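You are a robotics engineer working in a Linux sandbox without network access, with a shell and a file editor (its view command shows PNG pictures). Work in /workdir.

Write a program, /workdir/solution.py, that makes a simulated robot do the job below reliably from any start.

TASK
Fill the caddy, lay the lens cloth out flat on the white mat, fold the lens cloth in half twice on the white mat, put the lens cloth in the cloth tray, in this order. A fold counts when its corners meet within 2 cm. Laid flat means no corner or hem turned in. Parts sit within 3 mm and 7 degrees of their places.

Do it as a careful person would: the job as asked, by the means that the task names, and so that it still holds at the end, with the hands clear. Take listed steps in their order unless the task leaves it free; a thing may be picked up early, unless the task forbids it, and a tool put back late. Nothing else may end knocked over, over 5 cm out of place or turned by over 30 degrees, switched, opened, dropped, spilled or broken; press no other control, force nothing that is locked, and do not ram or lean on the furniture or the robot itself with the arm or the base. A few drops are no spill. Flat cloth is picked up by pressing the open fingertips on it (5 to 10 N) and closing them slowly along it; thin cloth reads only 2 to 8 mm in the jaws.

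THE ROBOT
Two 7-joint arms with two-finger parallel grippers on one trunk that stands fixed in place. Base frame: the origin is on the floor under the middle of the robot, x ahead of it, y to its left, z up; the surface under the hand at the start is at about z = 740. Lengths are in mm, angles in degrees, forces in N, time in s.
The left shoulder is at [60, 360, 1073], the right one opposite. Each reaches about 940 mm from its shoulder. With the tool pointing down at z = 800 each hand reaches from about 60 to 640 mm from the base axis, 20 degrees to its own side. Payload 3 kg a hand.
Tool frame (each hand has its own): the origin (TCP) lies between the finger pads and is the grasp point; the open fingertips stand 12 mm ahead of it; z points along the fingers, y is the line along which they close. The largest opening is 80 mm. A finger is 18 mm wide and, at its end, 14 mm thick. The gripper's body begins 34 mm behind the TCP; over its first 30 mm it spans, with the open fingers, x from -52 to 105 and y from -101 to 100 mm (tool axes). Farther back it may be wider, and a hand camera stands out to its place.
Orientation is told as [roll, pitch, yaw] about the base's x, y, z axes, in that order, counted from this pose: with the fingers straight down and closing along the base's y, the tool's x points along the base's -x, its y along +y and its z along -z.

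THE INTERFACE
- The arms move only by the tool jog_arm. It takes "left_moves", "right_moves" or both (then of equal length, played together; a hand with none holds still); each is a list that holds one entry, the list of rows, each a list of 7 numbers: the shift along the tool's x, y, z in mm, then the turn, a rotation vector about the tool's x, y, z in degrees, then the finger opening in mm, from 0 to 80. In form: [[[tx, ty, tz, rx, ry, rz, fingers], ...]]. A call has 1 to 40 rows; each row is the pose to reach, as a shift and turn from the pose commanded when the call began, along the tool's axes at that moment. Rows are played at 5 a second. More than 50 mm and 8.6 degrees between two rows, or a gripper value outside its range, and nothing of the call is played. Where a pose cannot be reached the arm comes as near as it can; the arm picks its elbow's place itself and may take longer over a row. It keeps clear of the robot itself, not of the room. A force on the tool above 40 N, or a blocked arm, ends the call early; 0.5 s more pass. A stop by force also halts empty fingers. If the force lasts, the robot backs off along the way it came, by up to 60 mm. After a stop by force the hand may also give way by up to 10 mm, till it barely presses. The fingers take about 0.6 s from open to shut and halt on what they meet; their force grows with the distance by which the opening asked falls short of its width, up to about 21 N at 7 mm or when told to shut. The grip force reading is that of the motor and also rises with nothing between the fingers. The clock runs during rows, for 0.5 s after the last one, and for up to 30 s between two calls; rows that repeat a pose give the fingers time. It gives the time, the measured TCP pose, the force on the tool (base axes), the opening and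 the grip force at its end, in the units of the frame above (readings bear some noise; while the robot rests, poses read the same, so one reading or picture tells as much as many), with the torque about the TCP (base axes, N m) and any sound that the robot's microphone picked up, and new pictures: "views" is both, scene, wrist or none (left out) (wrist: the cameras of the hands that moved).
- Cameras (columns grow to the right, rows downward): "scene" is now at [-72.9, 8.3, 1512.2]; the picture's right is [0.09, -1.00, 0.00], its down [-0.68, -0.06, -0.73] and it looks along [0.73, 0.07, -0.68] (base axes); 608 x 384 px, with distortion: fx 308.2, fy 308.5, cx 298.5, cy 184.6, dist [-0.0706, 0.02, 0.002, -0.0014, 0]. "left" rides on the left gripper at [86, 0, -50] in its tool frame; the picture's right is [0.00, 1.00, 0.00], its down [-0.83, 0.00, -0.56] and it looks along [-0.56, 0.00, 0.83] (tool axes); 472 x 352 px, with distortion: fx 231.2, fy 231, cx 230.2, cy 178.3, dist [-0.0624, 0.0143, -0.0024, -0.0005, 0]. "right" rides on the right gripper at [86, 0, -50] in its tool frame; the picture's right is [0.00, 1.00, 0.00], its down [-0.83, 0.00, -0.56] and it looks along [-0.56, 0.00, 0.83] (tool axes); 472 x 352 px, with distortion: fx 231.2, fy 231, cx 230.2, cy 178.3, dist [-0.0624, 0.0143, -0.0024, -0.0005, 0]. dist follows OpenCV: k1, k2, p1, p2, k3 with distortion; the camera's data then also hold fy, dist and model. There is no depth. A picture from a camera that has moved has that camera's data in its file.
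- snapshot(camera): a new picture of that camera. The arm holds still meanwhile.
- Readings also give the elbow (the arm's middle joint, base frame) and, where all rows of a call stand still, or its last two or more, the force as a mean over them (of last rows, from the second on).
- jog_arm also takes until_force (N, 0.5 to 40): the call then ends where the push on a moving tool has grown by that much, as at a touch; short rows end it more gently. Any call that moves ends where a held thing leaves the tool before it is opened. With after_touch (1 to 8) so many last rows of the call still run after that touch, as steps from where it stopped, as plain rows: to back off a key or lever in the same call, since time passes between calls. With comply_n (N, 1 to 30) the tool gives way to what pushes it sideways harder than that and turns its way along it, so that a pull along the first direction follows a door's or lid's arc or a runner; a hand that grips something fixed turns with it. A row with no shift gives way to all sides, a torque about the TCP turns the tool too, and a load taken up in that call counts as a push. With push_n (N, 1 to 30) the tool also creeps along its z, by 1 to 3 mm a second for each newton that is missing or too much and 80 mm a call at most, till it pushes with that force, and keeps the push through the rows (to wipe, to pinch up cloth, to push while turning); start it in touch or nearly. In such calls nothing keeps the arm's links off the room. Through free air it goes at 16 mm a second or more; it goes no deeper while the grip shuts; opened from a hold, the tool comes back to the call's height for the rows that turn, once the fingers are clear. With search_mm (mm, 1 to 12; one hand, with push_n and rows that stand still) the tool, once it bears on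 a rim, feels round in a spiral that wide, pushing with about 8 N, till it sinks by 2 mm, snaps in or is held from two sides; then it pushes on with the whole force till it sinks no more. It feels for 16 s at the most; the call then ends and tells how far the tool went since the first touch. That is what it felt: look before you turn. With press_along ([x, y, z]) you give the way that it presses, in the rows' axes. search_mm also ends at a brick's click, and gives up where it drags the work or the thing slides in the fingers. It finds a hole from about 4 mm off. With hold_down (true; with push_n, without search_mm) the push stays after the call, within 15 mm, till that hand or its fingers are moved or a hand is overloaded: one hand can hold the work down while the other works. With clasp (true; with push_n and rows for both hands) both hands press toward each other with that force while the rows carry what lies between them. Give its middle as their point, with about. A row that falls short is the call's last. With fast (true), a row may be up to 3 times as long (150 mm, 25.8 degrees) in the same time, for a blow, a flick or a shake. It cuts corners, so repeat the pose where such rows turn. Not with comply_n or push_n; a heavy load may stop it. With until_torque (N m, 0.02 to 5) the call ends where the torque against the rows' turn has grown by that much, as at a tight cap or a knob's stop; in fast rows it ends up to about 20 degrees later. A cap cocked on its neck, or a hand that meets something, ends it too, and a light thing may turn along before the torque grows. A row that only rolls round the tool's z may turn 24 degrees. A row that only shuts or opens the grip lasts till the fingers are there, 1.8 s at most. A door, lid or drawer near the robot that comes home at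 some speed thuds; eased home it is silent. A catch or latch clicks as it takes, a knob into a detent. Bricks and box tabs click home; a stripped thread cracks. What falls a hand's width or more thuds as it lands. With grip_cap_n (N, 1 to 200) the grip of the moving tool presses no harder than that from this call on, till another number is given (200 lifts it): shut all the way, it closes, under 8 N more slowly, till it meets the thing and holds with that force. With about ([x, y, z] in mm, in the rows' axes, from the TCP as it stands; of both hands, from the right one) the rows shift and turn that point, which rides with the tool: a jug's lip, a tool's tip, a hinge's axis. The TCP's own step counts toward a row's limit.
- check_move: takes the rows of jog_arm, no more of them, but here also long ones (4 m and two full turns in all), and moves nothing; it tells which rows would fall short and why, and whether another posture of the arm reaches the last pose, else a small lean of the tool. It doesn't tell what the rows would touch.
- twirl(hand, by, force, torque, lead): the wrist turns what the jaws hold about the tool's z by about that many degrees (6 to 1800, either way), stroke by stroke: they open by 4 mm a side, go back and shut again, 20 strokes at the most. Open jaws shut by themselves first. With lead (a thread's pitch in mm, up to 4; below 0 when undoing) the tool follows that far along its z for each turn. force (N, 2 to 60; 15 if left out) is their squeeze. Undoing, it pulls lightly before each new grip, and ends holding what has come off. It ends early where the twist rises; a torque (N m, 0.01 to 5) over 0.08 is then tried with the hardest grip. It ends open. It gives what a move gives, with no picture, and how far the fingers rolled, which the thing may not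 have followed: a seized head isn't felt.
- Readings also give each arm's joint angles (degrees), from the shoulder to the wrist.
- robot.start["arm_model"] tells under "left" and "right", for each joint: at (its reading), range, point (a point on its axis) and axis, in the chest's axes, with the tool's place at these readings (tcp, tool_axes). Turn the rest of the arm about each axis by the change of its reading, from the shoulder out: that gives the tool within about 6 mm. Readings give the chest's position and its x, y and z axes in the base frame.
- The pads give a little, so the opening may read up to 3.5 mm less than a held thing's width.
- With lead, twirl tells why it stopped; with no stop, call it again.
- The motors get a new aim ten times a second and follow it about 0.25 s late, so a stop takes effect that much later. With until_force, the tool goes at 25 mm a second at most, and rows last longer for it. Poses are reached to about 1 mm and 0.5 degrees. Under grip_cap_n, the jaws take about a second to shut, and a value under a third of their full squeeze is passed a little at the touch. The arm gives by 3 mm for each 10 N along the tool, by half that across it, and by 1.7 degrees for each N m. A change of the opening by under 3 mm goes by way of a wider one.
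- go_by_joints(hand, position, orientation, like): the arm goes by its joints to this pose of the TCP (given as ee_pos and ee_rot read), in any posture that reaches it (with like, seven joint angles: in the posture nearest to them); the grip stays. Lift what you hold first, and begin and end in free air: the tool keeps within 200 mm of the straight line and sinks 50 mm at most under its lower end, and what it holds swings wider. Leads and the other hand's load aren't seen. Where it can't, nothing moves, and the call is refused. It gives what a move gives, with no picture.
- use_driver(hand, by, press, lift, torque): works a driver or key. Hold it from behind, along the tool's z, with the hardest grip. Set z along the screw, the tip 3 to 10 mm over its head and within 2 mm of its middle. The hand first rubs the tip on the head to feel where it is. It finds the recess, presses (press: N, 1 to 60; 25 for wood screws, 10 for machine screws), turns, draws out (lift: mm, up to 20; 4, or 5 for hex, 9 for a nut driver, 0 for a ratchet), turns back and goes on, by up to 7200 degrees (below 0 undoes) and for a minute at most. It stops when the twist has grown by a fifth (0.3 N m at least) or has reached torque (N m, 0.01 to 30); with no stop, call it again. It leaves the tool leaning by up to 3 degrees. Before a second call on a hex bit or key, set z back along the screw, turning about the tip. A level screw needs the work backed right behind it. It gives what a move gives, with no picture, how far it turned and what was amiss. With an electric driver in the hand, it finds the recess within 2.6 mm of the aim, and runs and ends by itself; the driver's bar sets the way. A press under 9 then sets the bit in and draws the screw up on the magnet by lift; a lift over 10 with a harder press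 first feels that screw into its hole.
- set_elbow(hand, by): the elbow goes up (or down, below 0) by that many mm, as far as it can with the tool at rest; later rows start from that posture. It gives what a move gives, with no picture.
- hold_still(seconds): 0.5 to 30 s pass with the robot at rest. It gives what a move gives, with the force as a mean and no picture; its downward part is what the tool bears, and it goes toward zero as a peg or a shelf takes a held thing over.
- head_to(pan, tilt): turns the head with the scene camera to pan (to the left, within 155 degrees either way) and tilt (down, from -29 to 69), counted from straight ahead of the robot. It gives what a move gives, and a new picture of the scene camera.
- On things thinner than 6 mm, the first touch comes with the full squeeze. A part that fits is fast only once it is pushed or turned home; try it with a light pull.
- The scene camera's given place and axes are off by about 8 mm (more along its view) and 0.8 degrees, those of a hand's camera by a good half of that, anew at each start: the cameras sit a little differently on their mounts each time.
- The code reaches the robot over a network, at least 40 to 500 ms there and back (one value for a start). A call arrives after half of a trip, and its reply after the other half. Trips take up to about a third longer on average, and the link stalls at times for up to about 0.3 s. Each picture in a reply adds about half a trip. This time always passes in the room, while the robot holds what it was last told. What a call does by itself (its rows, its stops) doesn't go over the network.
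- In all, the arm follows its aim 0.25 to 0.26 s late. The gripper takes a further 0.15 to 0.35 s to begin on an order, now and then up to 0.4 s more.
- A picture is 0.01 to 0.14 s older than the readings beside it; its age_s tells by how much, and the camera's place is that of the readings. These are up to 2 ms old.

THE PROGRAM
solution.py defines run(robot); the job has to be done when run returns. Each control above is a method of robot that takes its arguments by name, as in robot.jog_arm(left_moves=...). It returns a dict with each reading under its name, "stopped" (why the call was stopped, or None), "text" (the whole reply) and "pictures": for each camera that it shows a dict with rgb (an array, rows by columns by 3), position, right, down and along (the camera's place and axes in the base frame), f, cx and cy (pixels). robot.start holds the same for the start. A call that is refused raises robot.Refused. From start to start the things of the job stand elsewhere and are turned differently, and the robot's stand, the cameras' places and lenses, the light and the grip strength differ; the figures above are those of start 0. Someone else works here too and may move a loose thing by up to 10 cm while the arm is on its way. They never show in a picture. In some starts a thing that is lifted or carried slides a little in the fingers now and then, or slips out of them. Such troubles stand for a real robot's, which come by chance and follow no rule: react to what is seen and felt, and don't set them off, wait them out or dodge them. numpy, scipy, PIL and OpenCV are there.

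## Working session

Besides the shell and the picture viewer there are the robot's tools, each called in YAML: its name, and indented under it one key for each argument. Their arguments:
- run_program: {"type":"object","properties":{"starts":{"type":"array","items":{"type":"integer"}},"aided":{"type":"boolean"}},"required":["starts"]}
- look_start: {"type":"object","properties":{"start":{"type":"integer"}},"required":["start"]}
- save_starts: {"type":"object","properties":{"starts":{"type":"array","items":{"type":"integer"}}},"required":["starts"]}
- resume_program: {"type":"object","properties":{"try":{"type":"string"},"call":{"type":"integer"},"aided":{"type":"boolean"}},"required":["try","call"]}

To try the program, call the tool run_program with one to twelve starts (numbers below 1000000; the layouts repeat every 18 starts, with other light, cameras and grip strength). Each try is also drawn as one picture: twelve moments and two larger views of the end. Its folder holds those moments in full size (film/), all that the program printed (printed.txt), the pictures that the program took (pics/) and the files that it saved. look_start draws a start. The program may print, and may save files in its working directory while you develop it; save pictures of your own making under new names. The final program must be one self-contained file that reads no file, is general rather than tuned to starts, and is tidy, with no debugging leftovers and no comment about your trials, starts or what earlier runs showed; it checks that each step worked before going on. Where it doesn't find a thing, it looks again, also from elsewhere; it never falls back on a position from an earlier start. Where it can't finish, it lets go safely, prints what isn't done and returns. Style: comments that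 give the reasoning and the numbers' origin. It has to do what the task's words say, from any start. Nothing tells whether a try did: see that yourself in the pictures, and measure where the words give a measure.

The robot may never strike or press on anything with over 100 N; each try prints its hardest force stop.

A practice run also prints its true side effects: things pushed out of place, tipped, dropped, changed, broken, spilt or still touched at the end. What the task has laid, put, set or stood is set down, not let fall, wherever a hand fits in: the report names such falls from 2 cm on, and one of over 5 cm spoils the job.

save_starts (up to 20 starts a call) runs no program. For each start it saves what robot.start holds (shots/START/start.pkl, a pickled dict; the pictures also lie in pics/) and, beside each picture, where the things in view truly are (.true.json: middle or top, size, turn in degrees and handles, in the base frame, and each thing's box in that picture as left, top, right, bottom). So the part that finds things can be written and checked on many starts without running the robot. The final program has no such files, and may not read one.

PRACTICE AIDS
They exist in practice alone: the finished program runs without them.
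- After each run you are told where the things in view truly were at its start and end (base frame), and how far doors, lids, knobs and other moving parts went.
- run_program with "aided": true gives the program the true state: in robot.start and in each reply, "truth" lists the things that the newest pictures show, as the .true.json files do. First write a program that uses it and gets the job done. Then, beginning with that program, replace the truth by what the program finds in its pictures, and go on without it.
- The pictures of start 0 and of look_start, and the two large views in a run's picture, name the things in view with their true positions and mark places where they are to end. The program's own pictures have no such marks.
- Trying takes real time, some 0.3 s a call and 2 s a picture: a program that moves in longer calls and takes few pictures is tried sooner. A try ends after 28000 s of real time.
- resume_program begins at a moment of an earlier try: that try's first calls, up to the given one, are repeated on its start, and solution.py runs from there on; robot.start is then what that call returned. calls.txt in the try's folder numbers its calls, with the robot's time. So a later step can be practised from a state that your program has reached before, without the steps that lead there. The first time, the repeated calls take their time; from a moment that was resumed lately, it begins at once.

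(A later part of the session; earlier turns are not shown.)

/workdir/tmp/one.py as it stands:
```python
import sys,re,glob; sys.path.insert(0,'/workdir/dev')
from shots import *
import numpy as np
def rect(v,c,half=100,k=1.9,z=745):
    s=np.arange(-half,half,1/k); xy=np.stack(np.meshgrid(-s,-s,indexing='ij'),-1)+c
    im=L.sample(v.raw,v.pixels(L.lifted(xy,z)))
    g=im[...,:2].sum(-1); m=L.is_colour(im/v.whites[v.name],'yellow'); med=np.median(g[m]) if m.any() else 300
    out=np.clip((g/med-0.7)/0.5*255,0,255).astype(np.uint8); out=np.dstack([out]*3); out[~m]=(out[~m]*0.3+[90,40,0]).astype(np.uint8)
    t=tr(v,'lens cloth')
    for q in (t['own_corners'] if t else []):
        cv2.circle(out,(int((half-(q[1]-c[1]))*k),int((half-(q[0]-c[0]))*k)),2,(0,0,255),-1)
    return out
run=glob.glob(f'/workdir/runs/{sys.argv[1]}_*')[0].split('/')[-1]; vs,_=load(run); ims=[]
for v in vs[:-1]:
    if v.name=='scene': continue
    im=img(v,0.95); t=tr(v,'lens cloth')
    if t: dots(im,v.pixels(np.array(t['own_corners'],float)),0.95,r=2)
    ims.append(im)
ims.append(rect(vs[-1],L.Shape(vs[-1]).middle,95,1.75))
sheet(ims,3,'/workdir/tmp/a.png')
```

resume_program:
  try: "097_start63"
  call: 203
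  aided: true

```text
start 63: the program ran to its end; ended at 471 s after 35 calls; force stops 0; side effects: none; picture: runs/100_start63/film.png
truly, at the start (base frame, mm): air blower middle [686.0, 701.0, 794.0], turned -22.0 degrees; fluid bottle middle [611.0, 430.0, 782.0], turned -49.0 degrees; swab tube middle [623.0, 284.0, 782.0], turned 68.0 degrees; dust brush middle [719.0, 583.0, 773.0], turned -35.0 degrees; tissue pack middle [660.0, 514.0, 770.0], turned 3.0 degrees; lens cloth middle [603.0, -108.0, 763.0], its own corners [[679.0, -91.0, 741.0], [643.0, -170.0, 741.0], [564.0, -191.0, 792.0], [600.0, 3.0, 741.0]], 21% lying open; white mat top [740.0, 200.0, 742.0], turned -90.0 degrees; clean tray top [885.0, -116.0, 744.0], turned -92.0 degrees
truly, at the end (base frame, mm): air blower middle [810.0, 608.0, 802.0], turned -23.0 degrees; fluid bottle middle [809.0, 554.0, 790.0], turned 11.0 degrees; swab tube middle [809.0, 506.0, 788.0], turned 68.0 degrees; dust brush middle [809.0, 464.0, 781.0], turned 25.0 degrees; tissue pack middle [808.0, 421.0, 778.0], turned 0.0 degrees; lens cloth middle [659.0, 165.0, 748.0], its own corners [[728.0, 234.0, 743.0], [719.0, 233.0, 745.0], [706.0, 227.0, 743.0], [723.0, 235.0, 743.0]], 27% lying open; white mat top [740.0, 200.0, 742.0], turned -90.0 degrees; clean tray top [885.0, -116.0, 744.0], turned -92.0 degrees
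  > fold_first
  > fold_second c0
  EVEN left +0.02 F 8.0
  BEFORE l +0.02 F8.0 424s
AB shut #1 c6 430s x [739, 734, 737, 738] y [303, 302, 64, 65] z [1, 2, 3, 2] max 239 h 24 l w3.3 r w57.0
   at [720.4, 183.3, 757.6, -180.0, -17.8, -0.1] F [np.float64(5.8)]
  EVEN right +0.07 +0.08 +0.09 -0.09 -0.08 +0.07 +0.04 F 2.2
  BEFORE r +0.04 F2.2 442s
AB shut #3 c18 446s x [729, 719, 728, 734] y [304, 302, 65, 65] z [1, 2, 3, 2] max 239 h 27 l w3.3 r w1.9
   at [594.0, 182.7, 758.3, 179.6, 37.9, -0.4] F [np.float64(2.8)]
AB pinched #6 c22 447s x [729, 719, 725, 734] y [304, 302, 65, 64] z [1, 2, 3, 3] max 240 h 29 l w3.4 r w1.9
AB hang #9 c28 454s x [717, 700, 706, 725] y [368, 366, 349, 344] z [36, 38, 34, 35] max 33 h 178 l w3.3 r w1.9
AB down #10 c30 458s x [729, 718, 706, 723] y [234, 236, 227, 235] z [1, 2, 1, 1] max 24 h 33 l w3.4 r w1.9
  laid 464s
[471s c35] SEE shot 11 a0.242 at [661, 166] t3 [139, 151] blunt 20 hems 0  TRUE [[728, 234], [719, 233], [706, 227], [723, 235]] sides [5, 9, 14, 18] max 23 top 769 open 0.27
```

```bash
cd /workdir; python3 tmp/one.py 100
```

```text
(no output)
```

View /workdir/tmp/a.png

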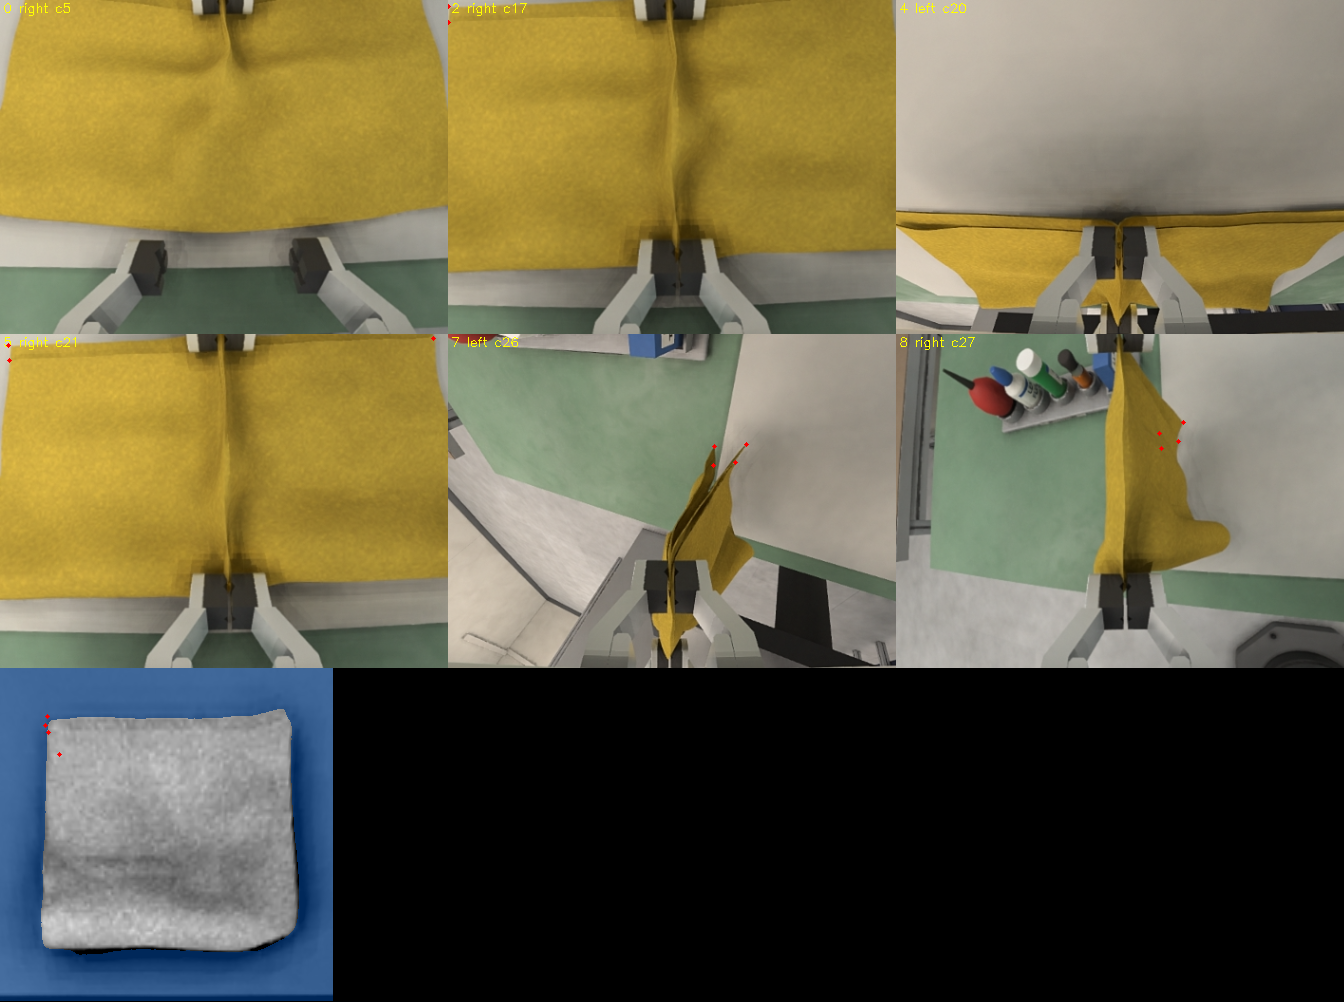

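```bash
cd /workdir && cat src/85_fold.py && cat src/99_main.py
```

```text
class Folding(Spreading):
    """Folds the flat cloth twice and puts it in the tray.

    For a fold both hands pinch the middle line and lift it, so that the halves hang side by side and their ends meet
    by their own weight. Then they are laid down together.
    """

    CREASE = 24.0       # the crease comes to lie this far beyond the fingertips
    NARROW, LIGHT = 42.0, 3.0
    PATIENCE = 2000.0   # seconds; enough to spread and fold the cloth five times over

    def __init__(self, bench):
        super().__init__(bench)
        self.tray_hand = "right" if bench.tray.middle[1] < self.mat.middle[1] else "left"
        self.home = None                            # where the tray belongs, while it stands beside the mat
        self.wall = -90 * SIDE[self.tray_hand]      # about the way that its wall on the mat's side faces
        self.entry = -self.wall                     # and the way that the cloth has come into it

    def run(self):
        try:
            self.work()
        finally:
            self.put_down()
            self.return_tray()

    def work(self):
        """Goes on from how the cloth is seen to lie. A step that has spoilt it leads back to spreading."""
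        stages = ((None, self.spread), (self.is_flat, self.fold_first), (self.is_halved, self.fold_second),
                  (self.is_quartered, self.stow), (self.is_stowed, None))
        stage, near = 0, Shape(self.bench.first_views[0])
        near = near.middle if near.found else self.place
        while self.arms.reply["clock"] < self.PATIENCE:
            try:
                shape = self.find(near)
                near = shape.middle
                stage = next((s for s in (stage + 1, stage) if s and stages[s][0](shape)), 0)
                if stages[stage][1] is None:
                    return
                near = stages[stage][1](shape)
            except Mishap:
                near = self.place if self.holding else near
                self.put_down()
        raise Trouble("the cloth would not lie as it should")

    def spread(self, shape):
        """A tray that stands beside the mat would be in the way, so it is emptied and put back first."""
        if self.home is None:
            return super().spread(shape)
        if not self.on_mat(shape):
            self.gather(shape)
            self.put_down()
        self.return_tray()
        return self.place

    def on_mat(self, shape):
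        return self.mat.beyond(shape.rim).max() < 1

    def is_flat(self, shape):
        return (self.on_mat(shape) and shape.is_oblong(272, 292, 0.94) and shape.share > 0.935 and shape.blunt() < 22
                and abs(shape.turn - self.mat.turn) < 8 and shape.middle[0] < self.place[0] + 20)

    def is_halved(self, shape):
        """Layers that are out of line make the strip longer than the cloth's side, and blunt its corners."""
        return (self.on_mat(shape) and shape.is_oblong((133, 268), (150, 285), 0.9) and shape.blunt() < 20
                and abs(shape.turn) < 12)

    def is_quartered(self, shape):
        """The lower half's corners may be hidden, but if it lies askew, the outline is off a quarter's size."""
        return (self.on_mat(shape) and shape.is_oblong(136, 151, 0.85) and abs(shape.turn) < 20
                and self.corners_meet(shape, -45 * SIDE[self.tray_hand], MAT_TOP, strokes=2))

    def is_stowed(self, shape):
        return (self.bench.tray.beyond(shape.rim).max() < 8 and shape.is_oblong(120, 172, 0.78)
                and self.corners_meet(shape, self.entry + 180, TRAY_FLOOR))

    # ---- folding

    def laying(self, takes, middle, turn, end, way, run=180):
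        """The stations from the pinch at middle to the end of a laying run; the cloth is set square on the way."""
        pivot = lifted(middle, CLOTH_TOP)
        # For halves 140 long: how far the fingertips are short of their goal, how high, and how far they trail the
        # hand. Trailing fingers hold the crease as it is going to lie, which keeps the layers in line.
        path = (run, 156, 22), (run, 124, 22), (120, 91, 22), (25, 31, 8), (0, 8, 0)
        return [{h: shifted(tipped(spun(p, middle, self.mat.turn - turn), pivot, way, trail),
                            *(end - middle - back * way), height) for h, p in takes.items()}
                for back, height, trail in path]

    def lay_ridge(self, stations, way):
        """Lifts the pinched line and lays it. The hands move on as they open, which tips the crease over flat."""
        self.lift(HANDS, 50, step=15)
        self.together({h: shifted(self.arms.aim[h], z=115) for h in HANDS}, step=20, rest=2)
        self.together(stations[0], step=25, turn=4, rest=3)
        self.together(*stations[1:], step=20, turn=4, rest=1)
        self.holding = set()
        steps = ((0, 10), (0, 20), (8, 30), (18, 40), (28, 50), (38, 50), (45, 50), (45, 50))
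        self.arms.play({h: [(shifted(p, *(on * way)), opening) for on, opening in steps] for h, p in stations[-1].items()})
        self.lift(HANDS, 100, step=30)

    def fold_first(self, shape):
        """Folds along the line across the table, by a pinch 20 inside either side hem."""
        spans = {h: shape.span(heading(shape.turn), SIDE[h] * (shape.size[1] / 2 - 20)) for h in HANDS}
        middle = shape.at(np.mean(list(spans.values())), 0)
        ends = shape.span(heading(shape.turn + 90))
        takes = {h: self.touching(h, middle + (hem - 20 * SIDE[h]) * heading(shape.turn + 90), [shape.turn - 90 * SIDE[h]])
                 for h, hem in zip(("right", "left"), ends)}
        # Should the fold go wrong, its upper hem is as good as one that has trailed, and it opens out by that.
        self.trailed, self.layings = self.FAR, 0
        self.come_down(takes, self.PINCH, short=5)
        for hand, take in takes.items():
            self.press_evenly(hand, take, 7.5)
        self.close_slowly(HANDS, closing(self.PINCH))
        # The crease goes 12 inside the mat's near edge, for the far hand's reach in the second fold.
        way = -heading(self.mat.turn)
        end = np.array([self.mat.middle[0] - self.mat.side / 2 + 12 + self.CREASE, self.place[1]])
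        self.lay_ridge(self.laying(takes, middle, shape.turn, end, way), way)
        return end + [CLOTH_SIDE / 4 - self.CREASE, 0]

    def fold_second(self, shape):
        """Folds the strip along the line ahead."""
        way = heading(self.mat.turn + 90) * SIDE[self.tray_hand]        # the crease is to face the tray
        middle = shape.at(0, shape.span(heading(shape.turn + 90)).mean())
        self.trailed = None
        takes = self.pinch_strip(self.strip_grips(shape, middle), heading(shape.turn))
        # The lower half's stiff corner juts forward as it hangs, and is tucked under when it lands. It takes a long
        # run to roll it out again, so that begins near the mat's edge and goes as far as the arms reach.
        for run, back in itertools.product(range(250, 170, -10), range(165, 100, -10)):
            end = np.array([middle[0], self.mat.middle[1]]) + (run - back) * way
            stations = self.laying(takes, middle, shape.turn, end, way, run)
            if all(self.fits(h, p) and self.fits(h, shifted(p, *(45 * way))) for s in stations for h, p in s.items()):
                break
        self.lay_ridge(stations, way)
        return end + (self.CREASE - CLOTH_SIDE / 4) * way

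    def strip_grips(self, shape, middle):
        """Readies the hands for taking both layers of the strip, and gives their poses.

        Fingertips move only the layer that they touch. So one hand pinches on the very crease, where the layers are
        one. At the other end the upper hem is slid back and the lower one pinched. The upper layer then rides into
        the jaws, lying snugly on that ridge.
        """
        far, near = self.near_hand, OTHER[self.near_hand]
        ahead = heading(shape.turn)
        crease, hem = shape.span(ahead, (middle - shape.middle) @ left_of(ahead))

        def at(hand, x, lean):
            return on_edge(middle + x * ahead, CLOTH_TOP, shape.turn - 180 * SIDE[hand], lean * ahead)

        # To leave room for the other's palm, the near hand leans back by 38, camera up, and waits behind the crease.
        self.come_down({near: shifted(at(near, crease - 12, 38), z=8), far: at(far, hem - 9, 2)}, self.PINCH, 5)
        # The crease and the hems are wavy, so each hand takes its aim from close by.
        crease -= layer_edges(self.bench.look(near), middle + crease * ahead, -ahead)[0].min()
        for tries_left in (3, 2, 1, 0):
            lower, upper = hem + layer_edges(self.bench.look(far), middle + hem * ahead, ahead)
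            bare = lower - upper
            if bare.min() > 11 or bare.max() > 19 or not tries_left:
                break
            # About 5 of the stroke are lost before the hem follows.
            self.press_evenly(far, at(far, upper.min() - 9, 2), 7)
            self.stroke(far, (bare.mean() - 18) * ahead, 7)
            self.lift([far], 8)
        # Leaning by 18, the far fingertips touch with one edge, and their last 6 mm stand clear over the upper hem.
        return {near: at(near, crease + 5, 38), far: at(far, min(upper.max() + 11, lower.min() - 2), -18)}

    def pinch_strip(self, takes, ahead):
        """Takes the strip at these poses, and gives those that the hands have then."""
        arms, far, near = self.arms, self.near_hand, OTHER[self.near_hand]
        for hand, opening, forces in ((far, self.PINCH, (7, 7)), (near, self.NARROW, (self.LIGHT, 5, 7))):
            for force in forces:
                arms.go(hand, at_height(arms.aim[hand], takes[hand][2] + 8), (shifted(takes[hand], z=8), opening))
                self.press_evenly(hand, takes[hand], force)
                with contextlib.suppress(Slip):
                    self.close_slowly([hand], closing(opening))
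                    break
        if len(self.holding) < 2:
            raise Slip("the strip is not in both hands")
        # 4 mm more between the hands draw the ridge straight; the far hand stands up to leave room for its palm.
        apart = {near: -2 * ahead, far: 2 * ahead}
        upright = {near: 0.0, far: np.r_[0, 0, 0, 0, 8 * ahead]}
        self.together({h: shifted(arms.aim[h], *apart[h], 6) + upright[h] for h in HANDS})
        return {h: shifted(takes[h], *apart[h]) + upright[h] for h in HANDS}

    def corners_meet(self, shape, facing, ground, strokes=0):
        """Checks the open corner, which points about that way, from close by. A top layer that has fallen short is
        stroked toward the corners under it, so many times at most."""
        facing -= wrap(facing - shape.turn - 45, 90)
        out = heading(facing)
        corner = shape.corner(out)
        # From outside the corner the camera sees each layer's edge.
        looks = [(h, within_reach(h, pose(corner - 5 * out, ground + 88, facing + end))) for h in HANDS
                 for end in (-540, -180, 180)]
        hand, look = min(looks, key=lambda c: np.linalg.norm(c[1][4:]) + 5 * max(-yaw_room(*c), 0))
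        for strokes_left in range(strokes, -1, -1):
            self.travel({**self.make_way(hand, corner), hand: look}, {hand: 80})
            seen = open_corner(self.bench.look(hand), corner, facing, ground + 3)
            if seen is None or cdist(seen[1], seen[1]).max() > 18:
                return False
            top, tips = seen
            short = cdist([top], tips).max()
            start = self.touching(hand, top - 30 * out, [look[3], *self.far_yaws(hand, top)], ground + 10)
            if not (strokes_left and 14 < short < 45) or start is None:
                return short < 20
            self.come_down({hand: start}, 10, short=12)
            self.press(hand, start, 3)
            self.stroke(hand, tips.mean(0) - 5 * out - top, 3)
            self.lift([hand], 30)

    # ---- to the tray

    TRAIL = 100.0       # the towed cloth turns like a trailer whose axle is this far behind the grip
    BITE = 10.0         # the fingers close this far behind the corner's tip

    def stow(self, shape):
        """Draws the cloth low over the table into the tray, by the corner where both creases meet. All layers are one
        there; any other grip shifts them, and hanging from one hand the cloth would lose its shape.

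        That corner ends up at the tray's far side, which is out of reach where the tray stands. So the tray is first
        slid up beside the mat, with its diagonal along the way that the cloth comes.
        """
        hand = self.tray_hand
        tray = self.find_tray(self.bench.tray.middle)
        self.home = self.home or tray
        # 8 clear of the mat, and whole on the table.
        station = self.mat.middle + [-80, SIDE[hand] * ((self.mat.side + TRAY_SIDE * 2 ** 0.5) / 2 + 8)]
        self.slide_tray(station, azimuth(self.closed_corner(shape)[0] - station) + 45 * SIDE[hand])
        tray, shape = self.bench.tray, self.find(shape.middle)
        if not shape.is_oblong(120, 165, 0.8):
            return shape.middle
        grip, facing = self.closed_corner(shape)
        self.come_down({hand: on_edge(grip, MAT_TOP + 3, facing - 180 * SIDE[hand], (0, 0))}, 76, short=0)
        # Without pressing: the fingers push both creases inward, and the corner rises between them.
        self.arms.play({hand: [(self.arms.aim[hand], w) for w in [*range(72, 0, -4), 0, 0, 0]]})
        self.holding.add(hand)
        self.check()
        self.entry = tray.turn + 45 + 90 * round((azimuth(tray.middle - grip) - tray.turn - 45) / 90)
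        end = tray.middle + (dist(grip, shape.middle) + 3) * heading(self.entry)
        self.carry({hand: self.towing(grip, facing, end)}, step=20, turn=6, rest=1)
        self.holding = set()
        self.arms.play({hand: [(self.arms.aim[hand], w) for w in (8, 16, 24, 32, 40, 40)]})
        self.lift([hand], 80)
        return tray.middle

    def closed_corner(self, shape):
        """Where to grip it, and the way that it points."""
        facing = shape.turn + 135 * SIDE[self.tray_hand]
        return shape.corner(heading(facing)) - self.BITE * heading(facing), facing

    def towing(self, grip, facing, end):
        """Poses along a curve. The hand turns just as the cloth does: a twist would fan the layers out."""
        t = np.linspace(0, 1, 60)[:, None]
        points = grip, grip + 20 * heading(facing), end - 0.6 * dist(grip, end) * heading(self.entry), end
        curve = sum(k * (1 - t) ** (3 - i) * t ** i * p for i, (k, p) in enumerate(zip((1, 3, 3, 1), points)))
        gone = np.r_[0, np.cumsum(np.linalg.norm(np.diff(curve, axis=0), axis=1))]
        way, axle = [], grip - self.TRAIL * heading(facing)
        for s in np.linspace(0, gone[-1], int(gone[-1] / 14) + 2)[1:]:
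            xy = np.array([np.interp(s, gone, c) for c in curve.T])
            axle = xy - self.TRAIL * unit(xy - axle)
            # The corner passes 25 over the rim, and comes down once the cloth's middle is in.
            z = np.interp(gone[-1] - s, (0, 10, 70, 230, 290), TRAY_RIM + np.array([-10, -6, 25, 25, 0]))
            yaw = facing + wrap(azimuth(xy - axle) - facing) - 180 * SIDE[self.tray_hand]
            way.append(on_edge(xy, min(z, MAT_TOP + 6 + s / 2), yaw, (0, 0)))
        return way

    def find_tray(self, near):
        """The tray is loose, so it is looked for anew each time."""
        for offset in ((0, 0), (-100, 120), (-100, -120)):
            xy = near + offset
            for _ in range(2):
                view = self.view_from_above(self.tray_hand, xy)
                rough = find_tray([view])
                if rough is None:
                    break
                xy, tray = rough.middle, fit_tray(view, rough)
                if tray is not None:
                    self.bench.tray = tray
                    return tray
        raise Trouble("the cloth tray was not found")

    def slide_tray(self, middle, facing):
        """Slides the tray to this place, with its wall on the mat's side facing this way."""
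        arms, hand, side = self.arms, self.tray_hand, SIDE[self.tray_hand]

        # The hand holds that wall or the near one, where the cloth has only its hems, and stays clear above these.
        def holds(at, facing, near_wall, aside, lean):
            along = facing - 90 * side
            outs = heading(facing), heading(along)
            xy = at + (TRAY_SIDE / 2 - 1.5) * outs[near_wall] + aside * (-outs[0] if near_wall else outs[1])
            return on_edge(xy, TRAY_RIM - 10, facing if near_wall else along, -lean * outs[1])

        grips = [(False, 45, 0), (True, 45, 0), (True, 65, 0)] + [(False, 60, lean) for lean in range(0, 39, 2)]
        for _ in range(3):
            tray = self.bench.tray
            now = self.wall + wrap(tray.turn - self.wall, 90)
            if dist(tray.middle, middle) < 15 and abs(now - facing) < 6:
                return
            places = [(tray.middle + share * (middle - tray.middle), now + share * (facing - now))
                      for share in np.linspace(0, 1, 12)]
            ways = ([holds(*place, *grip) for place in places] for grip in grips)
            way = next((way for way in ways if all(spare_reach(hand, p) > 12 for p in way)), None)
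            if way is None:
                raise Trouble("the cloth tray is out of reach")
            self.come_down({hand: way[0]}, 20, short=0)
            arms.grip({hand: 0})
            if arms.width(hand) >= self.EMPTY:
                arms.go(hand, *[shifted(p, z=1) for p in way], step=20, turn=5, rest=1)
                self.wall = facing
            arms.grip({hand: 16}, rows=2)
            self.lift([hand], 60)
            self.find_tray(middle)
        raise Trouble("the cloth tray would not slide")

    def return_tray(self):
        if self.home is not None:
            side = SIDE[self.tray_hand]
            self.slide_tray(self.home.middle, wrap(self.home.turn, 90) - 90 * side)
            self.home = None


def run(robot):
    bench, undone = Bench(robot), "filling the caddy, and all work on the lens cloth"
    try:
        bench.survey()
        Filling(bench).run()
        undone = "laying out, folding and stowing the lens cloth"
        Folding(bench).run()
    except (Trouble, robot.Refused) as trouble:
        print(f"Not done: {undone} ({trouble}).")
    bench.park(*HANDS)
```

```bash
cd /workdir && cat src/80_cloth.py
```

```text
# --------------------------------------------------------------------------------- handling the cloth

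class Mishap(Exception):
    """A try that has come to nothing. The cloth is put down and taken as it then lies."""


class Slip(Mishap):
    """A hand that should hold the cloth is empty."""


def closing(start, end=0.0):
    """Openings for rows that close the jaws by about 4 each, and then give them time."""
    return [*np.linspace(start, end, round((start - end) / 4) + 1)[1:], end, end]


class Handling:
    """The moves that all work on the cloth is made of."""

    EMPTY = 1.15        # shut jaws read up to 1.0, with cloth between them 1.5 or more
    HOVER = 900.0       # at this height the hand passes over the filled caddy
    # The ridge that a pinch raises is always a sixteenth of the cloth's side high, and its crest snaps to lines that
    # far apart. Opened so wide, each fingertip bears squarely on the second line from the crest, so that an aim
    # that is 6 off still gives the same crease.
    PINCH = 57.0

    def __init__(self, bench):
        self.bench, self.arms, self.mat = bench, bench.arms, bench.mat
        self.holding = set()
        # The flat cloth's place: 15 inside the mat's near edge for the reach, and 12 inside the side that is away
        # from the caddy.
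        room = (self.mat.side - CLOTH_SIDE) / 2
        caddy_side = np.sign(bench.obstacles[:, 1].mean() - self.mat.middle[1])
        self.place = self.mat.middle + [15 - room, caddy_side * (12 - room)]
        self.near_hand = "left" if self.mat.middle[1] > 0 else "right"      # the one on the mat's side

    # ---- poses

    def fits(self, hand, p):
        """Whether the arm reaches the pose with room between the hand and the table, and the caddy."""
        return (spare_reach(hand, p) >= 6 and palm_height(p) >= MAT_TOP + 6 and yaw_room(hand, p) >= -10
                and all(hand_gap(p, 60, self.bench.obstacles, part) >= 8 for part in (BODY, BRACKET)))

    def touching(self, hand, xy, yaws, z=CLOTH_TOP):
        """The most upright pose with both fingertips on the cloth at xy; None if there is none. It leans only about
        the line along which the fingers close, so that they press alike."""
        for lean, yaw in itertools.product(range(0, 39, 2), yaws):
            p = on_edge(xy, z, yaw, lean * heading(yaw) * np.sign(heading(yaw) @ outward(hand, xy)))
            if self.fits(hand, p):
                return p
        return None

    def far_yaws(self, hand, xy):
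        """Camera outside, for work near by; else with the camera turned up, which lets the hand lean farthest."""
        return [-90 * SIDE[hand]] + [azimuth(outward(hand, xy)) - a * SIDE[hand] for a in (180, 160, 195, 140)]

    def facing(self, middle, gap, z, tilt=0.0):
        """Poses gap apart across the table, with each camera on the outside, where there is room for it."""
        return {h: within_reach(h, pose(middle + np.array([0, SIDE[h] * gap / 2]), z, -90 * SIDE[h],
                                        (0, -tilt * SIDE[h]))) for h in HANDS}

    def raised(self, hand, z=HOVER):
        return at_height(self.arms.aim[hand], max(self.arms.aim[hand][2], z))

    # ---- moves

    def carry(self, ways, **options):
        """Plays a move that has to run to its end, with the cloth still in the hands that hold it."""
        self.check(self.arms.move(ways, **options))
        goals = {h: way[-1][0] if isinstance(way[-1], tuple) else way[-1] for h, way in ways.items()}
        if any(dist(self.arms.aim[h][:3], goal[:3]) > 80 for h, goal in goals.items()):
            raise Mishap("an arm fell short")

    def together(self, *stations, **options):
        self.carry({h: [s[h] for s in stations] for h in stations[0]}, **options)

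    def check(self, done=True):
        empty = {h for h in self.holding if self.arms.width(h) < self.EMPTY}
        self.holding -= empty
        if empty:
            raise Slip("the cloth is not in the fingers")
        if not done:
            raise Mishap(self.arms.reply["stopped"])

    def make_way(self, hand, xy):
        """Where the other hand waits while this one works at xy; nothing if it holds the cloth."""
        other = OTHER[hand]
        if other in self.holding:
            return {}
        return {other: pose((460, np.clip(xy[1] * SIDE[other] + 400, 150, 800) * SIDE[other]), 1030, -20 * SIDE[other])}

    def travel(self, goals, openings, slack=45.0):
        """Takes the hands up and over to these poses. Hands that have worked side by side part before they turn."""
        apart = 110 * (dist(*(self.arms.aim[h][:3] for h in HANDS)) < 300)
        self.together({h: self.raised(h) for h in goals}, {h: shifted(self.raised(h), y=apart * SIDE[h]) for h in goals},
                      {h: (p, openings.get(h, 80)) for h, p in goals.items()}, rest=2)
        for hand in goals:
            self.arms.set_posture(hand, slack if hand in openings else 50)

    def come_down(self, poses, opening, short=7.0):
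        """Brings the hands to just above these poses. Two hands take up their stance apart and then close in."""
        if any(p is None for p in poses.values()):
            raise Mishap("the cloth is out of reach")
        apart = 110 * (len(poses) - 1)
        stance = {h: shifted(at_height(p, self.HOVER + 30), y=apart * SIDE[h]) for h, p in poses.items()}
        self.travel({**self.make_way(*next(iter(poses.items()))), **stance}, dict.fromkeys(poses, opening),
                    15 if apart else 45)
        self.together({h: at_height(p, self.HOVER) for h, p in poses.items()},
                      {h: shifted(p, z=short + 33) for h, p in poses.items()}, rest=1)
        # What earlier pushes have left between aim and readings is taken out before the last stretch.
        self.arms.sync(poses)
        self.together({h: shifted(p, z=short) for h, p in poses.items()}, step=20, rest=1)
        self.arms.sync(poses)
        if any(dist(self.arms.aim[h][:3], p[:3] + [0, 0, short]) > 8 for h, p in poses.items()):
            raise Mishap("the hands did not get to their places")

    def lift(self, hands, height, way=(0.0, 0.0), step=20.0):
        self.together({h: within_reach(h, shifted(self.arms.aim[h], *way, height), 0) for h in hands},
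                      step=step, rest=1)
        self.arms.sync(hands)

    def push(self, hand, way, force):
        """Plays these poses while the hand presses straight down."""
        self.check(self.arms.play({hand: [(p, self.arms.opening[hand]) for p in way]}, push_n=force,
                                  press_along=(-axes(way[0])[2]).tolist()))

    def press(self, hand, p, force):
        """From close above, presses the fingertips on the cloth at this pose."""
        arms = self.arms
        arms.go(hand, at_height(p, max(arms.aim[hand][2], p[2] + 5)), shifted(p, z=5), step=10, turn=5, rest=1)
        self.push(hand, [arms.aim[hand]] * 6, force)

    def press_evenly(self, hand, p, force):
        """Presses, and rolls the hand till both fingertips bear alike. Under a degree of tilt takes all the load
        off one of them (0.3 N m a degree). That one slips, and the pinch comes off its line."""
        self.press(hand, p, force)
        for _ in range(6):
            p = self.arms.aim[hand]
            tip, across = TIP * axes(p)[:, 2], unit(axes(p)[:2, 1])
            uneven = (np.cross(tip, self.arms.force(hand)) / 1000 - self.arms.torque(hand))[:2] @ left_of(across)
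            if abs(uneven) < 0.06:
                break
            self.push(hand, [tipped(p, p[:3] + tip, -across, np.clip(2.5 * uneven, -0.6, 0.6))] * 3, force)

    def stroke(self, hand, by, force):
        """Slides a pressing hand along the table."""
        self.push(hand, [shifted(self.arms.aim[hand], *(min(step / 6, 1) * by)) for step in range(1, 8)], force)

    def ease(self, hand, force):
        """Raises a pressing hand till it presses with about this force; each mm takes 2.2 N off."""
        for _ in range(3):
            if (excess := self.arms.force(hand)[2] - force) > 0.3:
                self.arms.go(hand, shifted(self.arms.aim[hand], z=excess / 2.2), rest=3)

    def pinch(self, takes, opening=PINCH, force=7.5):
        """Presses the open fingertips on the cloth and closes them slowly along it."""
        self.come_down(takes, opening)
        self.close_slowly(takes, [opening] * 6 + closing(opening), push_n=force)

    def close_slowly(self, hands, openings, **options):
        """Goes through these openings; jaws that begin narrower than the others keep their lead."""
        arms = self.arms
        leads = {h: max(arms.opening[other] for other in hands) - arms.opening[h] for h in hands}
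        # Thin cloth gliding into the jaws can read as a thing that has left them, which ends the call.
        for _ in range(12):
            done = arms.play({h: [(arms.aim[h], max(w - leads[h], 0)) for w in openings] for h in hands}, **options)
            if done or "left the tool" not in arms.reply["stopped"]:
                break
            openings = [w for w in openings if w <= max(max(arms.width(h) for h in hands), 0) + 2]
        self.holding |= set(hands)
        self.check(done)

    def release(self, hands):
        self.holding -= set(hands)
        self.arms.grip({h: 48 for h in hands}, rows=2)
        self.lift(hands, 110, step=30)

    def put_down(self):
        """After a mishap: lays what a hand still holds on the mat, and raises the open hands."""
        arms = self.arms
        holders = [h for h in HANDS if arms.width(h) >= self.EMPTY and h in self.holding]
        holder = holders[0] if holders and max(arms.aim[h][2] for h in holders) > MAT_TOP + 60 else None
        self.holding = set()
        free = [h for h in HANDS if h != holder]
        arms.grip({h: max(arms.opening[h], 48) for h in free}, rows=2)
        arms.move({h: [self.raised(h), shifted(self.raised(h), y=120 * SIDE[h])] for h in free}, step=30, rest=1)
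        arms.sync(HANDS)
        for hand in HANDS:
            arms.set_posture(hand, 70)
        if holder:
            self.bench.park(*free)
            way = [within_reach(holder, pose(self.place + [x, 0], z, -90 * SIDE[holder]))
                   for x, z in ((20, max(arms.aim[holder][2], 1000)), (20, 900), (-50, MAT_TOP + 45))]
            arms.go(holder, *way, step=30)
            arms.grip({holder: 70}, rows=2)
            arms.go(holder, self.raised(holder), step=30)

    # ---- looking

    def view_from_above(self, hand, xy, yaw=0.0):
        """The camera stands 340 over the table, and the whole flat cloth shows clear of the fingers."""
        over = within_reach(hand, pose(xy - 90 * heading(yaw), 1030, yaw))
        self.travel({**self.make_way(hand, xy), hand: over}, {hand: 80})
        return self.bench.look(hand)

    def find(self, near):
        """The cloth's outline from straight above. If it is not near that place, the head and the hands look round."""
        def places():
            yield near
            self.bench.park(*HANDS)
            from_head = Shape(self.bench.look("scene"))
            if from_head.found:
                yield from_head.middle
            yield from (self.mat.middle + [-60, aside] for aside in (0, -300, 300, -550))

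        for xy in places():
            for _ in range(3):
                shape = Shape(self.view_from_above("right" if xy[1] < 0 else "left", xy))
                if not shape.found or shape.whole and dist(shape.middle, xy) < 90:
                    break
                xy = shape.middle - [25 * (not shape.whole), 0]
            if shape.found:
                return shape
        raise Trouble("the lens cloth was not found")


class Spreading(Handling):
    """Lays the cloth out flat.

    The lowest point of a hanging cloth is a corner, and the lowest point under that one is the opposite corner. Held
    by both, the cloth is laid down as a triangle, whose tip is a neighbour of either. Hung from two neighbours it
    opens out.

    When it is laid down, the hem that trails comes to lie flat and the one that is held does not. So it is laid
    toward the robot, taken neatly by the far hem, laid away, and taken neatly by the near hem. Laid toward the robot
    once more, that hem is tucked under, and it rolls out when the cloth is drawn away along the mat.
    """

    FAR, NEAR = 1, -1
    FLAP = 52.5                         # a hem is pinched three lines in, so that part of it hangs below the fingertips
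    DROP = CLOTH_SIDE - FLAP - 18       # and the rest of the cloth this far below the TCP

    def __init__(self, bench):
        super().__init__(bench)
        self.trailed = None     # the hem that has just been laid flat
        self.layings = 0        # since the cloth was last taken up as a heap

    def spread(self, shape):
        """One step toward a flat cloth, chosen by how it lies. Gives where it lies then."""
        trailed, self.trailed = self.trailed, None
        self.layings += 1
        if self.layings <= 5:
            if trailed == self.FAR and (takes := self.hem_grips(shape, self.FAR)):
                return self.lay_away(self.take_hem(takes, self.FAR))
            # Where much of the cloth is hidden, what looks like a hem may be a fold.
            if shape.share > (0.55 if trailed == self.NEAR else 0.8) and (takes := self.hem_grips(shape, self.NEAR)):
                near = self.lay_toward(self.take_hem(takes, self.NEAR), self.DROP)
                return self.draw_out(near) if trailed == self.NEAR or shape.blunt() < 22 else near
        self.layings = 0
        return self.lay_toward(self.hold_neighbours(self.hold_diagonal(self.gather(shape))) - 4, CLOTH_SIDE - 25)

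    def gather(self, shape):
        """Takes hold of the cloth where it is broad, away from the table's edge and from the tray's wall, which
        the fingers would take along. Gives the hand."""
        scores = (np.minimum(shape.depth[shape.mask], 30) + np.minimum(shape.points[:, 0], 700) / 50
                  + np.minimum(abs(self.bench.tray.beyond(shape.points)), 60))
        for xy in shape.points[np.argsort(-scores)[::25][:60]]:
            hand = "right" if xy[1] < 60 else "left"
            take = self.touching(hand, xy, self.far_yaws(hand, xy), CLOTH_TOP + 4)
            if take is not None:
                self.pinch({hand: take}, opening=64, force=5)
                self.lift([hand], 80, step=15)
                return hand
        raise Trouble("the lens cloth is out of reach")

    def take_lowest(self, holder):
        """The other hand takes the lowest point from the side; both end level with each other."""
        arms, hand = self.arms, OTHER[holder]
        # Between the shoulders, but over the mat, should the cloth slip.
        spot = np.array([self.mat.middle[0] - 90, np.clip(0, self.mat.middle[1] - 120, self.mat.middle[1] + 20)])
        top = self.facing(spot, 0, 1230, 15)[holder]

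        def aside(point, back):
            # With the fingers nearly level, the palm stays clear of the cloth above the tip.
            return pose(point[:2] + [0, back * SIDE[hand]], point[2], -90 * SIDE[hand], (0, -80 * SIDE[hand]))

        def find_tip(*views):
            found = hanging_tip([*views, self.bench.look("scene")], top)
            if found is None or not self.fits(hand, aside(found[1], 60)):
                raise Mishap("the hanging cloth's tip was not seen")
            return found[1]

        arms.set_posture(hand, 35)
        self.carry({holder: [within_reach(holder, at_height(arms.aim[holder], 1170)), top],
                    hand: [(self.raised(hand, 1030), 80), aside(lifted(spot, 1010), 210)]}, rest=4)
        for h in HANDS:
            arms.set_posture(h, 70)
        # The head sees how far the tip is from the hand, the hand's camera the rest: from afar, then close up.
        afar = self.bench.look(hand)
        grip = find_tip(afar)
        # Outlines tell least about how far away the tip is, so a hand that misses it tries deeper and shallower.
        for deeper in (4, 22, -12, 40):
            self.carry({hand: [(aside(grip + [0, 0, 10], 110), 80)]}, step=30, rest=3)
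            grip = find_tip(afar, self.bench.look(hand))
            self.carry({hand: [aside(grip, 60), aside(grip, -deeper)]}, step=25, rest=1)
            arms.grip({hand: 0}, rows=2)
            if arms.width(hand) >= self.EMPTY:
                break
        self.holding.add(hand)
        self.check()
        # On an arc, so that the hands keep their distance.
        gap = np.clip(dist(top[:3], grip) - 25, 170, 320)
        ends = self.facing(spot, gap, 1120, 20)
        vias = {h: (arms.aim[h] + ends[h]) / 2 for h in HANDS}
        between = vias[hand][:3] - vias[holder][:3]
        wider = unit(between) * (gap - np.linalg.norm(between)) / 2
        self.together({hand: shifted(vias[hand], *wider), holder: shifted(vias[holder], *-wider)}, ends, step=35)

    def drop_end(self, hand):
        self.holding.discard(hand)
        self.arms.grip({hand: 80}, rows=2)
        self.carry({hand: [shifted(self.arms.aim[hand], y=110 * SIDE[hand], z=20)]})

    def stretch(self, most):
        """Draws the hands apart till the cloth between them is taut, and gives their distance then."""
        left, right = (self.arms.aim[h] for h in HANDS)
        step = unit(left[:3] - right[:3]) * (most - dist(left[:3], right[:3])) / 2
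        taut = not self.arms.move({"left": [shifted(left, *step)], "right": [shifted(right, *-step)]},
                                  step=2.5, until_force=2.5)
        self.check()
        return dist(*(self.arms.aim[h][:3] for h in HANDS)) if taut else np.inf

    def hold_diagonal(self, holder):
        """Gives the distance between the grips: near opposite corners they are 355 to 380 apart, else under 325."""
        at_corner = False
        for _ in range(5):
            try:
                self.take_lowest(holder)
                if at_corner and 335 < (gap := self.stretch(410)) < np.inf:
                    return gap
                holder, at_corner = OTHER[holder], True
            except Slip:
                # As long as one hand has the cloth, the other can try again.
                if not self.holding:
                    raise
                at_corner |= holder not in self.holding
                holder, = self.holding
            self.drop_end(OTHER[holder])
        raise Mishap("no two opposite corners were found")

    def hold_neighbours(self, gap):
        """From the diagonal hold: lays the triangle, and one hand changes over to the upper layer's tip."""
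        hand, holder = self.near_hand, OTHER[self.near_hand]
        middle = np.array([self.mat.middle[0] - 140, np.clip(0, self.place[1] - 80, self.place[1] + 80)])
        self.lay(gap - 6, 208, middle, 8)
        self.release([hand])
        shape = Shape(self.view_from_above(hand, middle + [90, 20 * SIDE[hand]], -80 * SIDE[hand]))
        if shape.share < 0.3:
            raise Mishap("the cloth does not lie as a triangle")
        tip = shape.rim[shape.rim[:, 0] > shape.rim[:, 0].max() - 5].mean(0)
        to_free, to_held = (unit(middle + [0, SIDE[h] * gap / 2] - tip) for h in (hand, holder))
        # Both fingertips lie 20 inside the hems, since they would take the lower layer too where that sticks out.
        take = self.touching(hand, tip + 56 * to_free + 30 * to_held, [azimuth(to_held)])
        self.pinch({hand: take}, opening=60)
        self.lift([hand], 30, 20 * to_held)
        self.together(self.facing(middle + [60, 40 * SIDE[holder]], 200, 900, 15),
                      self.facing(middle + [40, 0], 200, 1090, 15), step=30, rest=1)
        self.arms.sync(HANDS)
        gap = self.stretch(300)
        if gap == np.inf:
            raise Mishap("the hands do not hold one hem")
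        return gap

    def hem_grips(self, shape, which):
        """Pinches along the far or the near hem, 18 from the sides, where both fingertips are wholly on the cloth.
        None if that hem is not seen to lie across the table at its full length, or is out of reach."""
        hem = shape.hem(which)
        if hem is None:
            return None
        left, right, out = hem
        across = unit(left - right)
        spots = {h: corner - self.FLAP * out - 18 * SIDE[h] * across for h, corner in zip(HANDS, (left, right))}
        # A side that runs inward from its corner is followed by up to 20.
        for h, spot in spots.items():
            tips = [spot + step * out for step in (-35, 31)]
            inset = next((d for d in range(0, 21, 4) if all(shape.margin(tip - d * SIDE[h] * across) >= 11 for tip in tips)), None)
            if inset is None:
                return None
            spots[h] = spot - inset * SIDE[h] * across
        takes = {h: self.touching(h, spot, [azimuth(across) - 90 - 90 * SIDE[h]]) for h, spot in spots.items()}
        return takes if all(p is not None for p in takes.values()) else None

    def take_hem(self, takes, which):
        """Lifts the cloth by a hem and draws that taut. Gives the distance between the grips."""
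        self.pinch(takes)
        gap = dist(*(p[:2] + TIP * axes(p)[:2, 2] for p in takes.values()))
        self.lift(HANDS, 80, (-40 * which, 0))
        self.together(self.facing(self.place - [60, 0], gap - 6, 1020), step=35, rest=1)
        return min(self.stretch(gap + 30) - 4, gap + 30)

    def lay(self, gap, depth, end, tilt=0.0):
        """Lays the cloth, which hangs depth low, while drawing it toward the robot till the hands are at end. Its
        lower edge has to meet the mat at a flat angle and trail a good way, or it would be turned under."""
        stations = ((depth + 45, depth + 40), (depth + 45, depth + 8), (depth - 15, depth - 25), (25, 50), (0, 24))
        self.together(*[self.facing(end + [x, 0], gap, MAT_TOP + z, tilt) for x, z in stations], step=30, rest=1)

    def lay_toward(self, gap, depth):
        """The hands end 20 short of the mat, which leaves the edge of a tucked hem on it, where it can't snag."""
        end = np.array([self.mat.middle[0] - self.mat.side / 2 - 20, self.place[1]])
        self.lay(gap, depth, end)
        self.release(HANDS)
        self.trailed = self.FAR
        return end + [100, 0]

    def lay_away(self, gap):
        """The near hem touches down just on the mat; the hands go on as far as they can."""
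        start = np.array([self.mat.middle[0] - self.mat.side / 2 + 5, self.place[1]])

        def station(x, z):
            return self.facing(start + [x, 0], gap, MAT_TOP + z)

        end = next((x for x in range(220, 150, -5) if all(self.fits(*pair) for pair in station(x, 45).items())), 150)
        self.together(station(0, self.DROP + 45), rest=3)
        self.together(station(0, self.DROP + 8), station(50, self.DROP - 22), station(end - 10, 105), station(end, 45),
                      step=30, rest=1)
        self.release(HANDS)
        self.trailed = self.NEAR
        return start + [110, 0]

    def draw_out(self, near):
        """Draws the cloth as far away as the hand reaches, by the middle of its far hem."""
        shape, hand = self.find(near), self.near_hand
        if (hem := shape.hem(self.FAR)) is None:
            return shape.middle
        left, right, out = hem
        aside = ((left + right) / 2 - shape.middle) @ left_of(out)
        start = shape.middle + aside * left_of(out) + (shape.span(out, aside)[1] - 22) * out
        for farther in range(60, -1, -5):
            end = self.place + [CLOTH_SIDE / 2 - 16 + farther, 0]
            if (last := self.touching(hand, end, [self.mat.turn, self.mat.turn - 180 * SIDE[hand]])) is not None:
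                self.slide({hand: (spun(shifted(last, *(start - end)), start, azimuth(out) - self.mat.turn), last)}, 78)
                self.trailed = self.NEAR
                return self.draw_home(self.place + [farther, 0])
        raise Mishap("the cloth's place is out of reach")

    def draw_home(self, near):
        """Draws the cloth back to its place by both near corners, which also smooths it."""
        shape = self.find(near)
        if (hem := shape.hem(self.NEAR)) is None or shape.share < 0.8:
            return shape.middle
        left, right, out = hem
        ways = {}
        for hand, corner in zip(HANDS, (left, right)):
            # Both fingertips of a hand lie just inside the corner.
            inside = np.array([28, -14 * SIDE[hand]])
            places = (corner + turned(inside, azimuth(-out)),
                      self.place + turned(inside + CLOTH_SIDE / 2 * np.array([-1, SIDE[hand]]), self.mat.turn))
            ways[hand] = [on_edge(xy, CLOTH_TOP, turn - 90 * SIDE[hand], (0, 0))
                          for xy, turn in zip(places, (azimuth(-out), self.mat.turn))]
        if all(self.fits(hand, way[0]) for hand, way in ways.items()):
            self.slide(ways, 16)
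        return self.place

    def slide(self, ways, opening):
        """Presses the fingertips on the cloth at each hand's first pose, and draws it along to the last."""
        self.come_down({h: first for h, (first, _) in ways.items()}, opening, short=5)
        first, last = next(iter(ways.values()))
        shares = [0] * 5 + list(np.linspace(0, 1, int(dist(first[:2], last[:2]) / 9) + 3)[1:]) + [1]
        self.check(self.arms.play({h: [(self.arms.aim[h] + share * (b - a), opening) for share in shares]
                                   for h, (a, b) in ways.items()}, push_n=6, press_along=(-axes(first)[2]).tolist()))
        self.lift(ways, 60, step=25)
```

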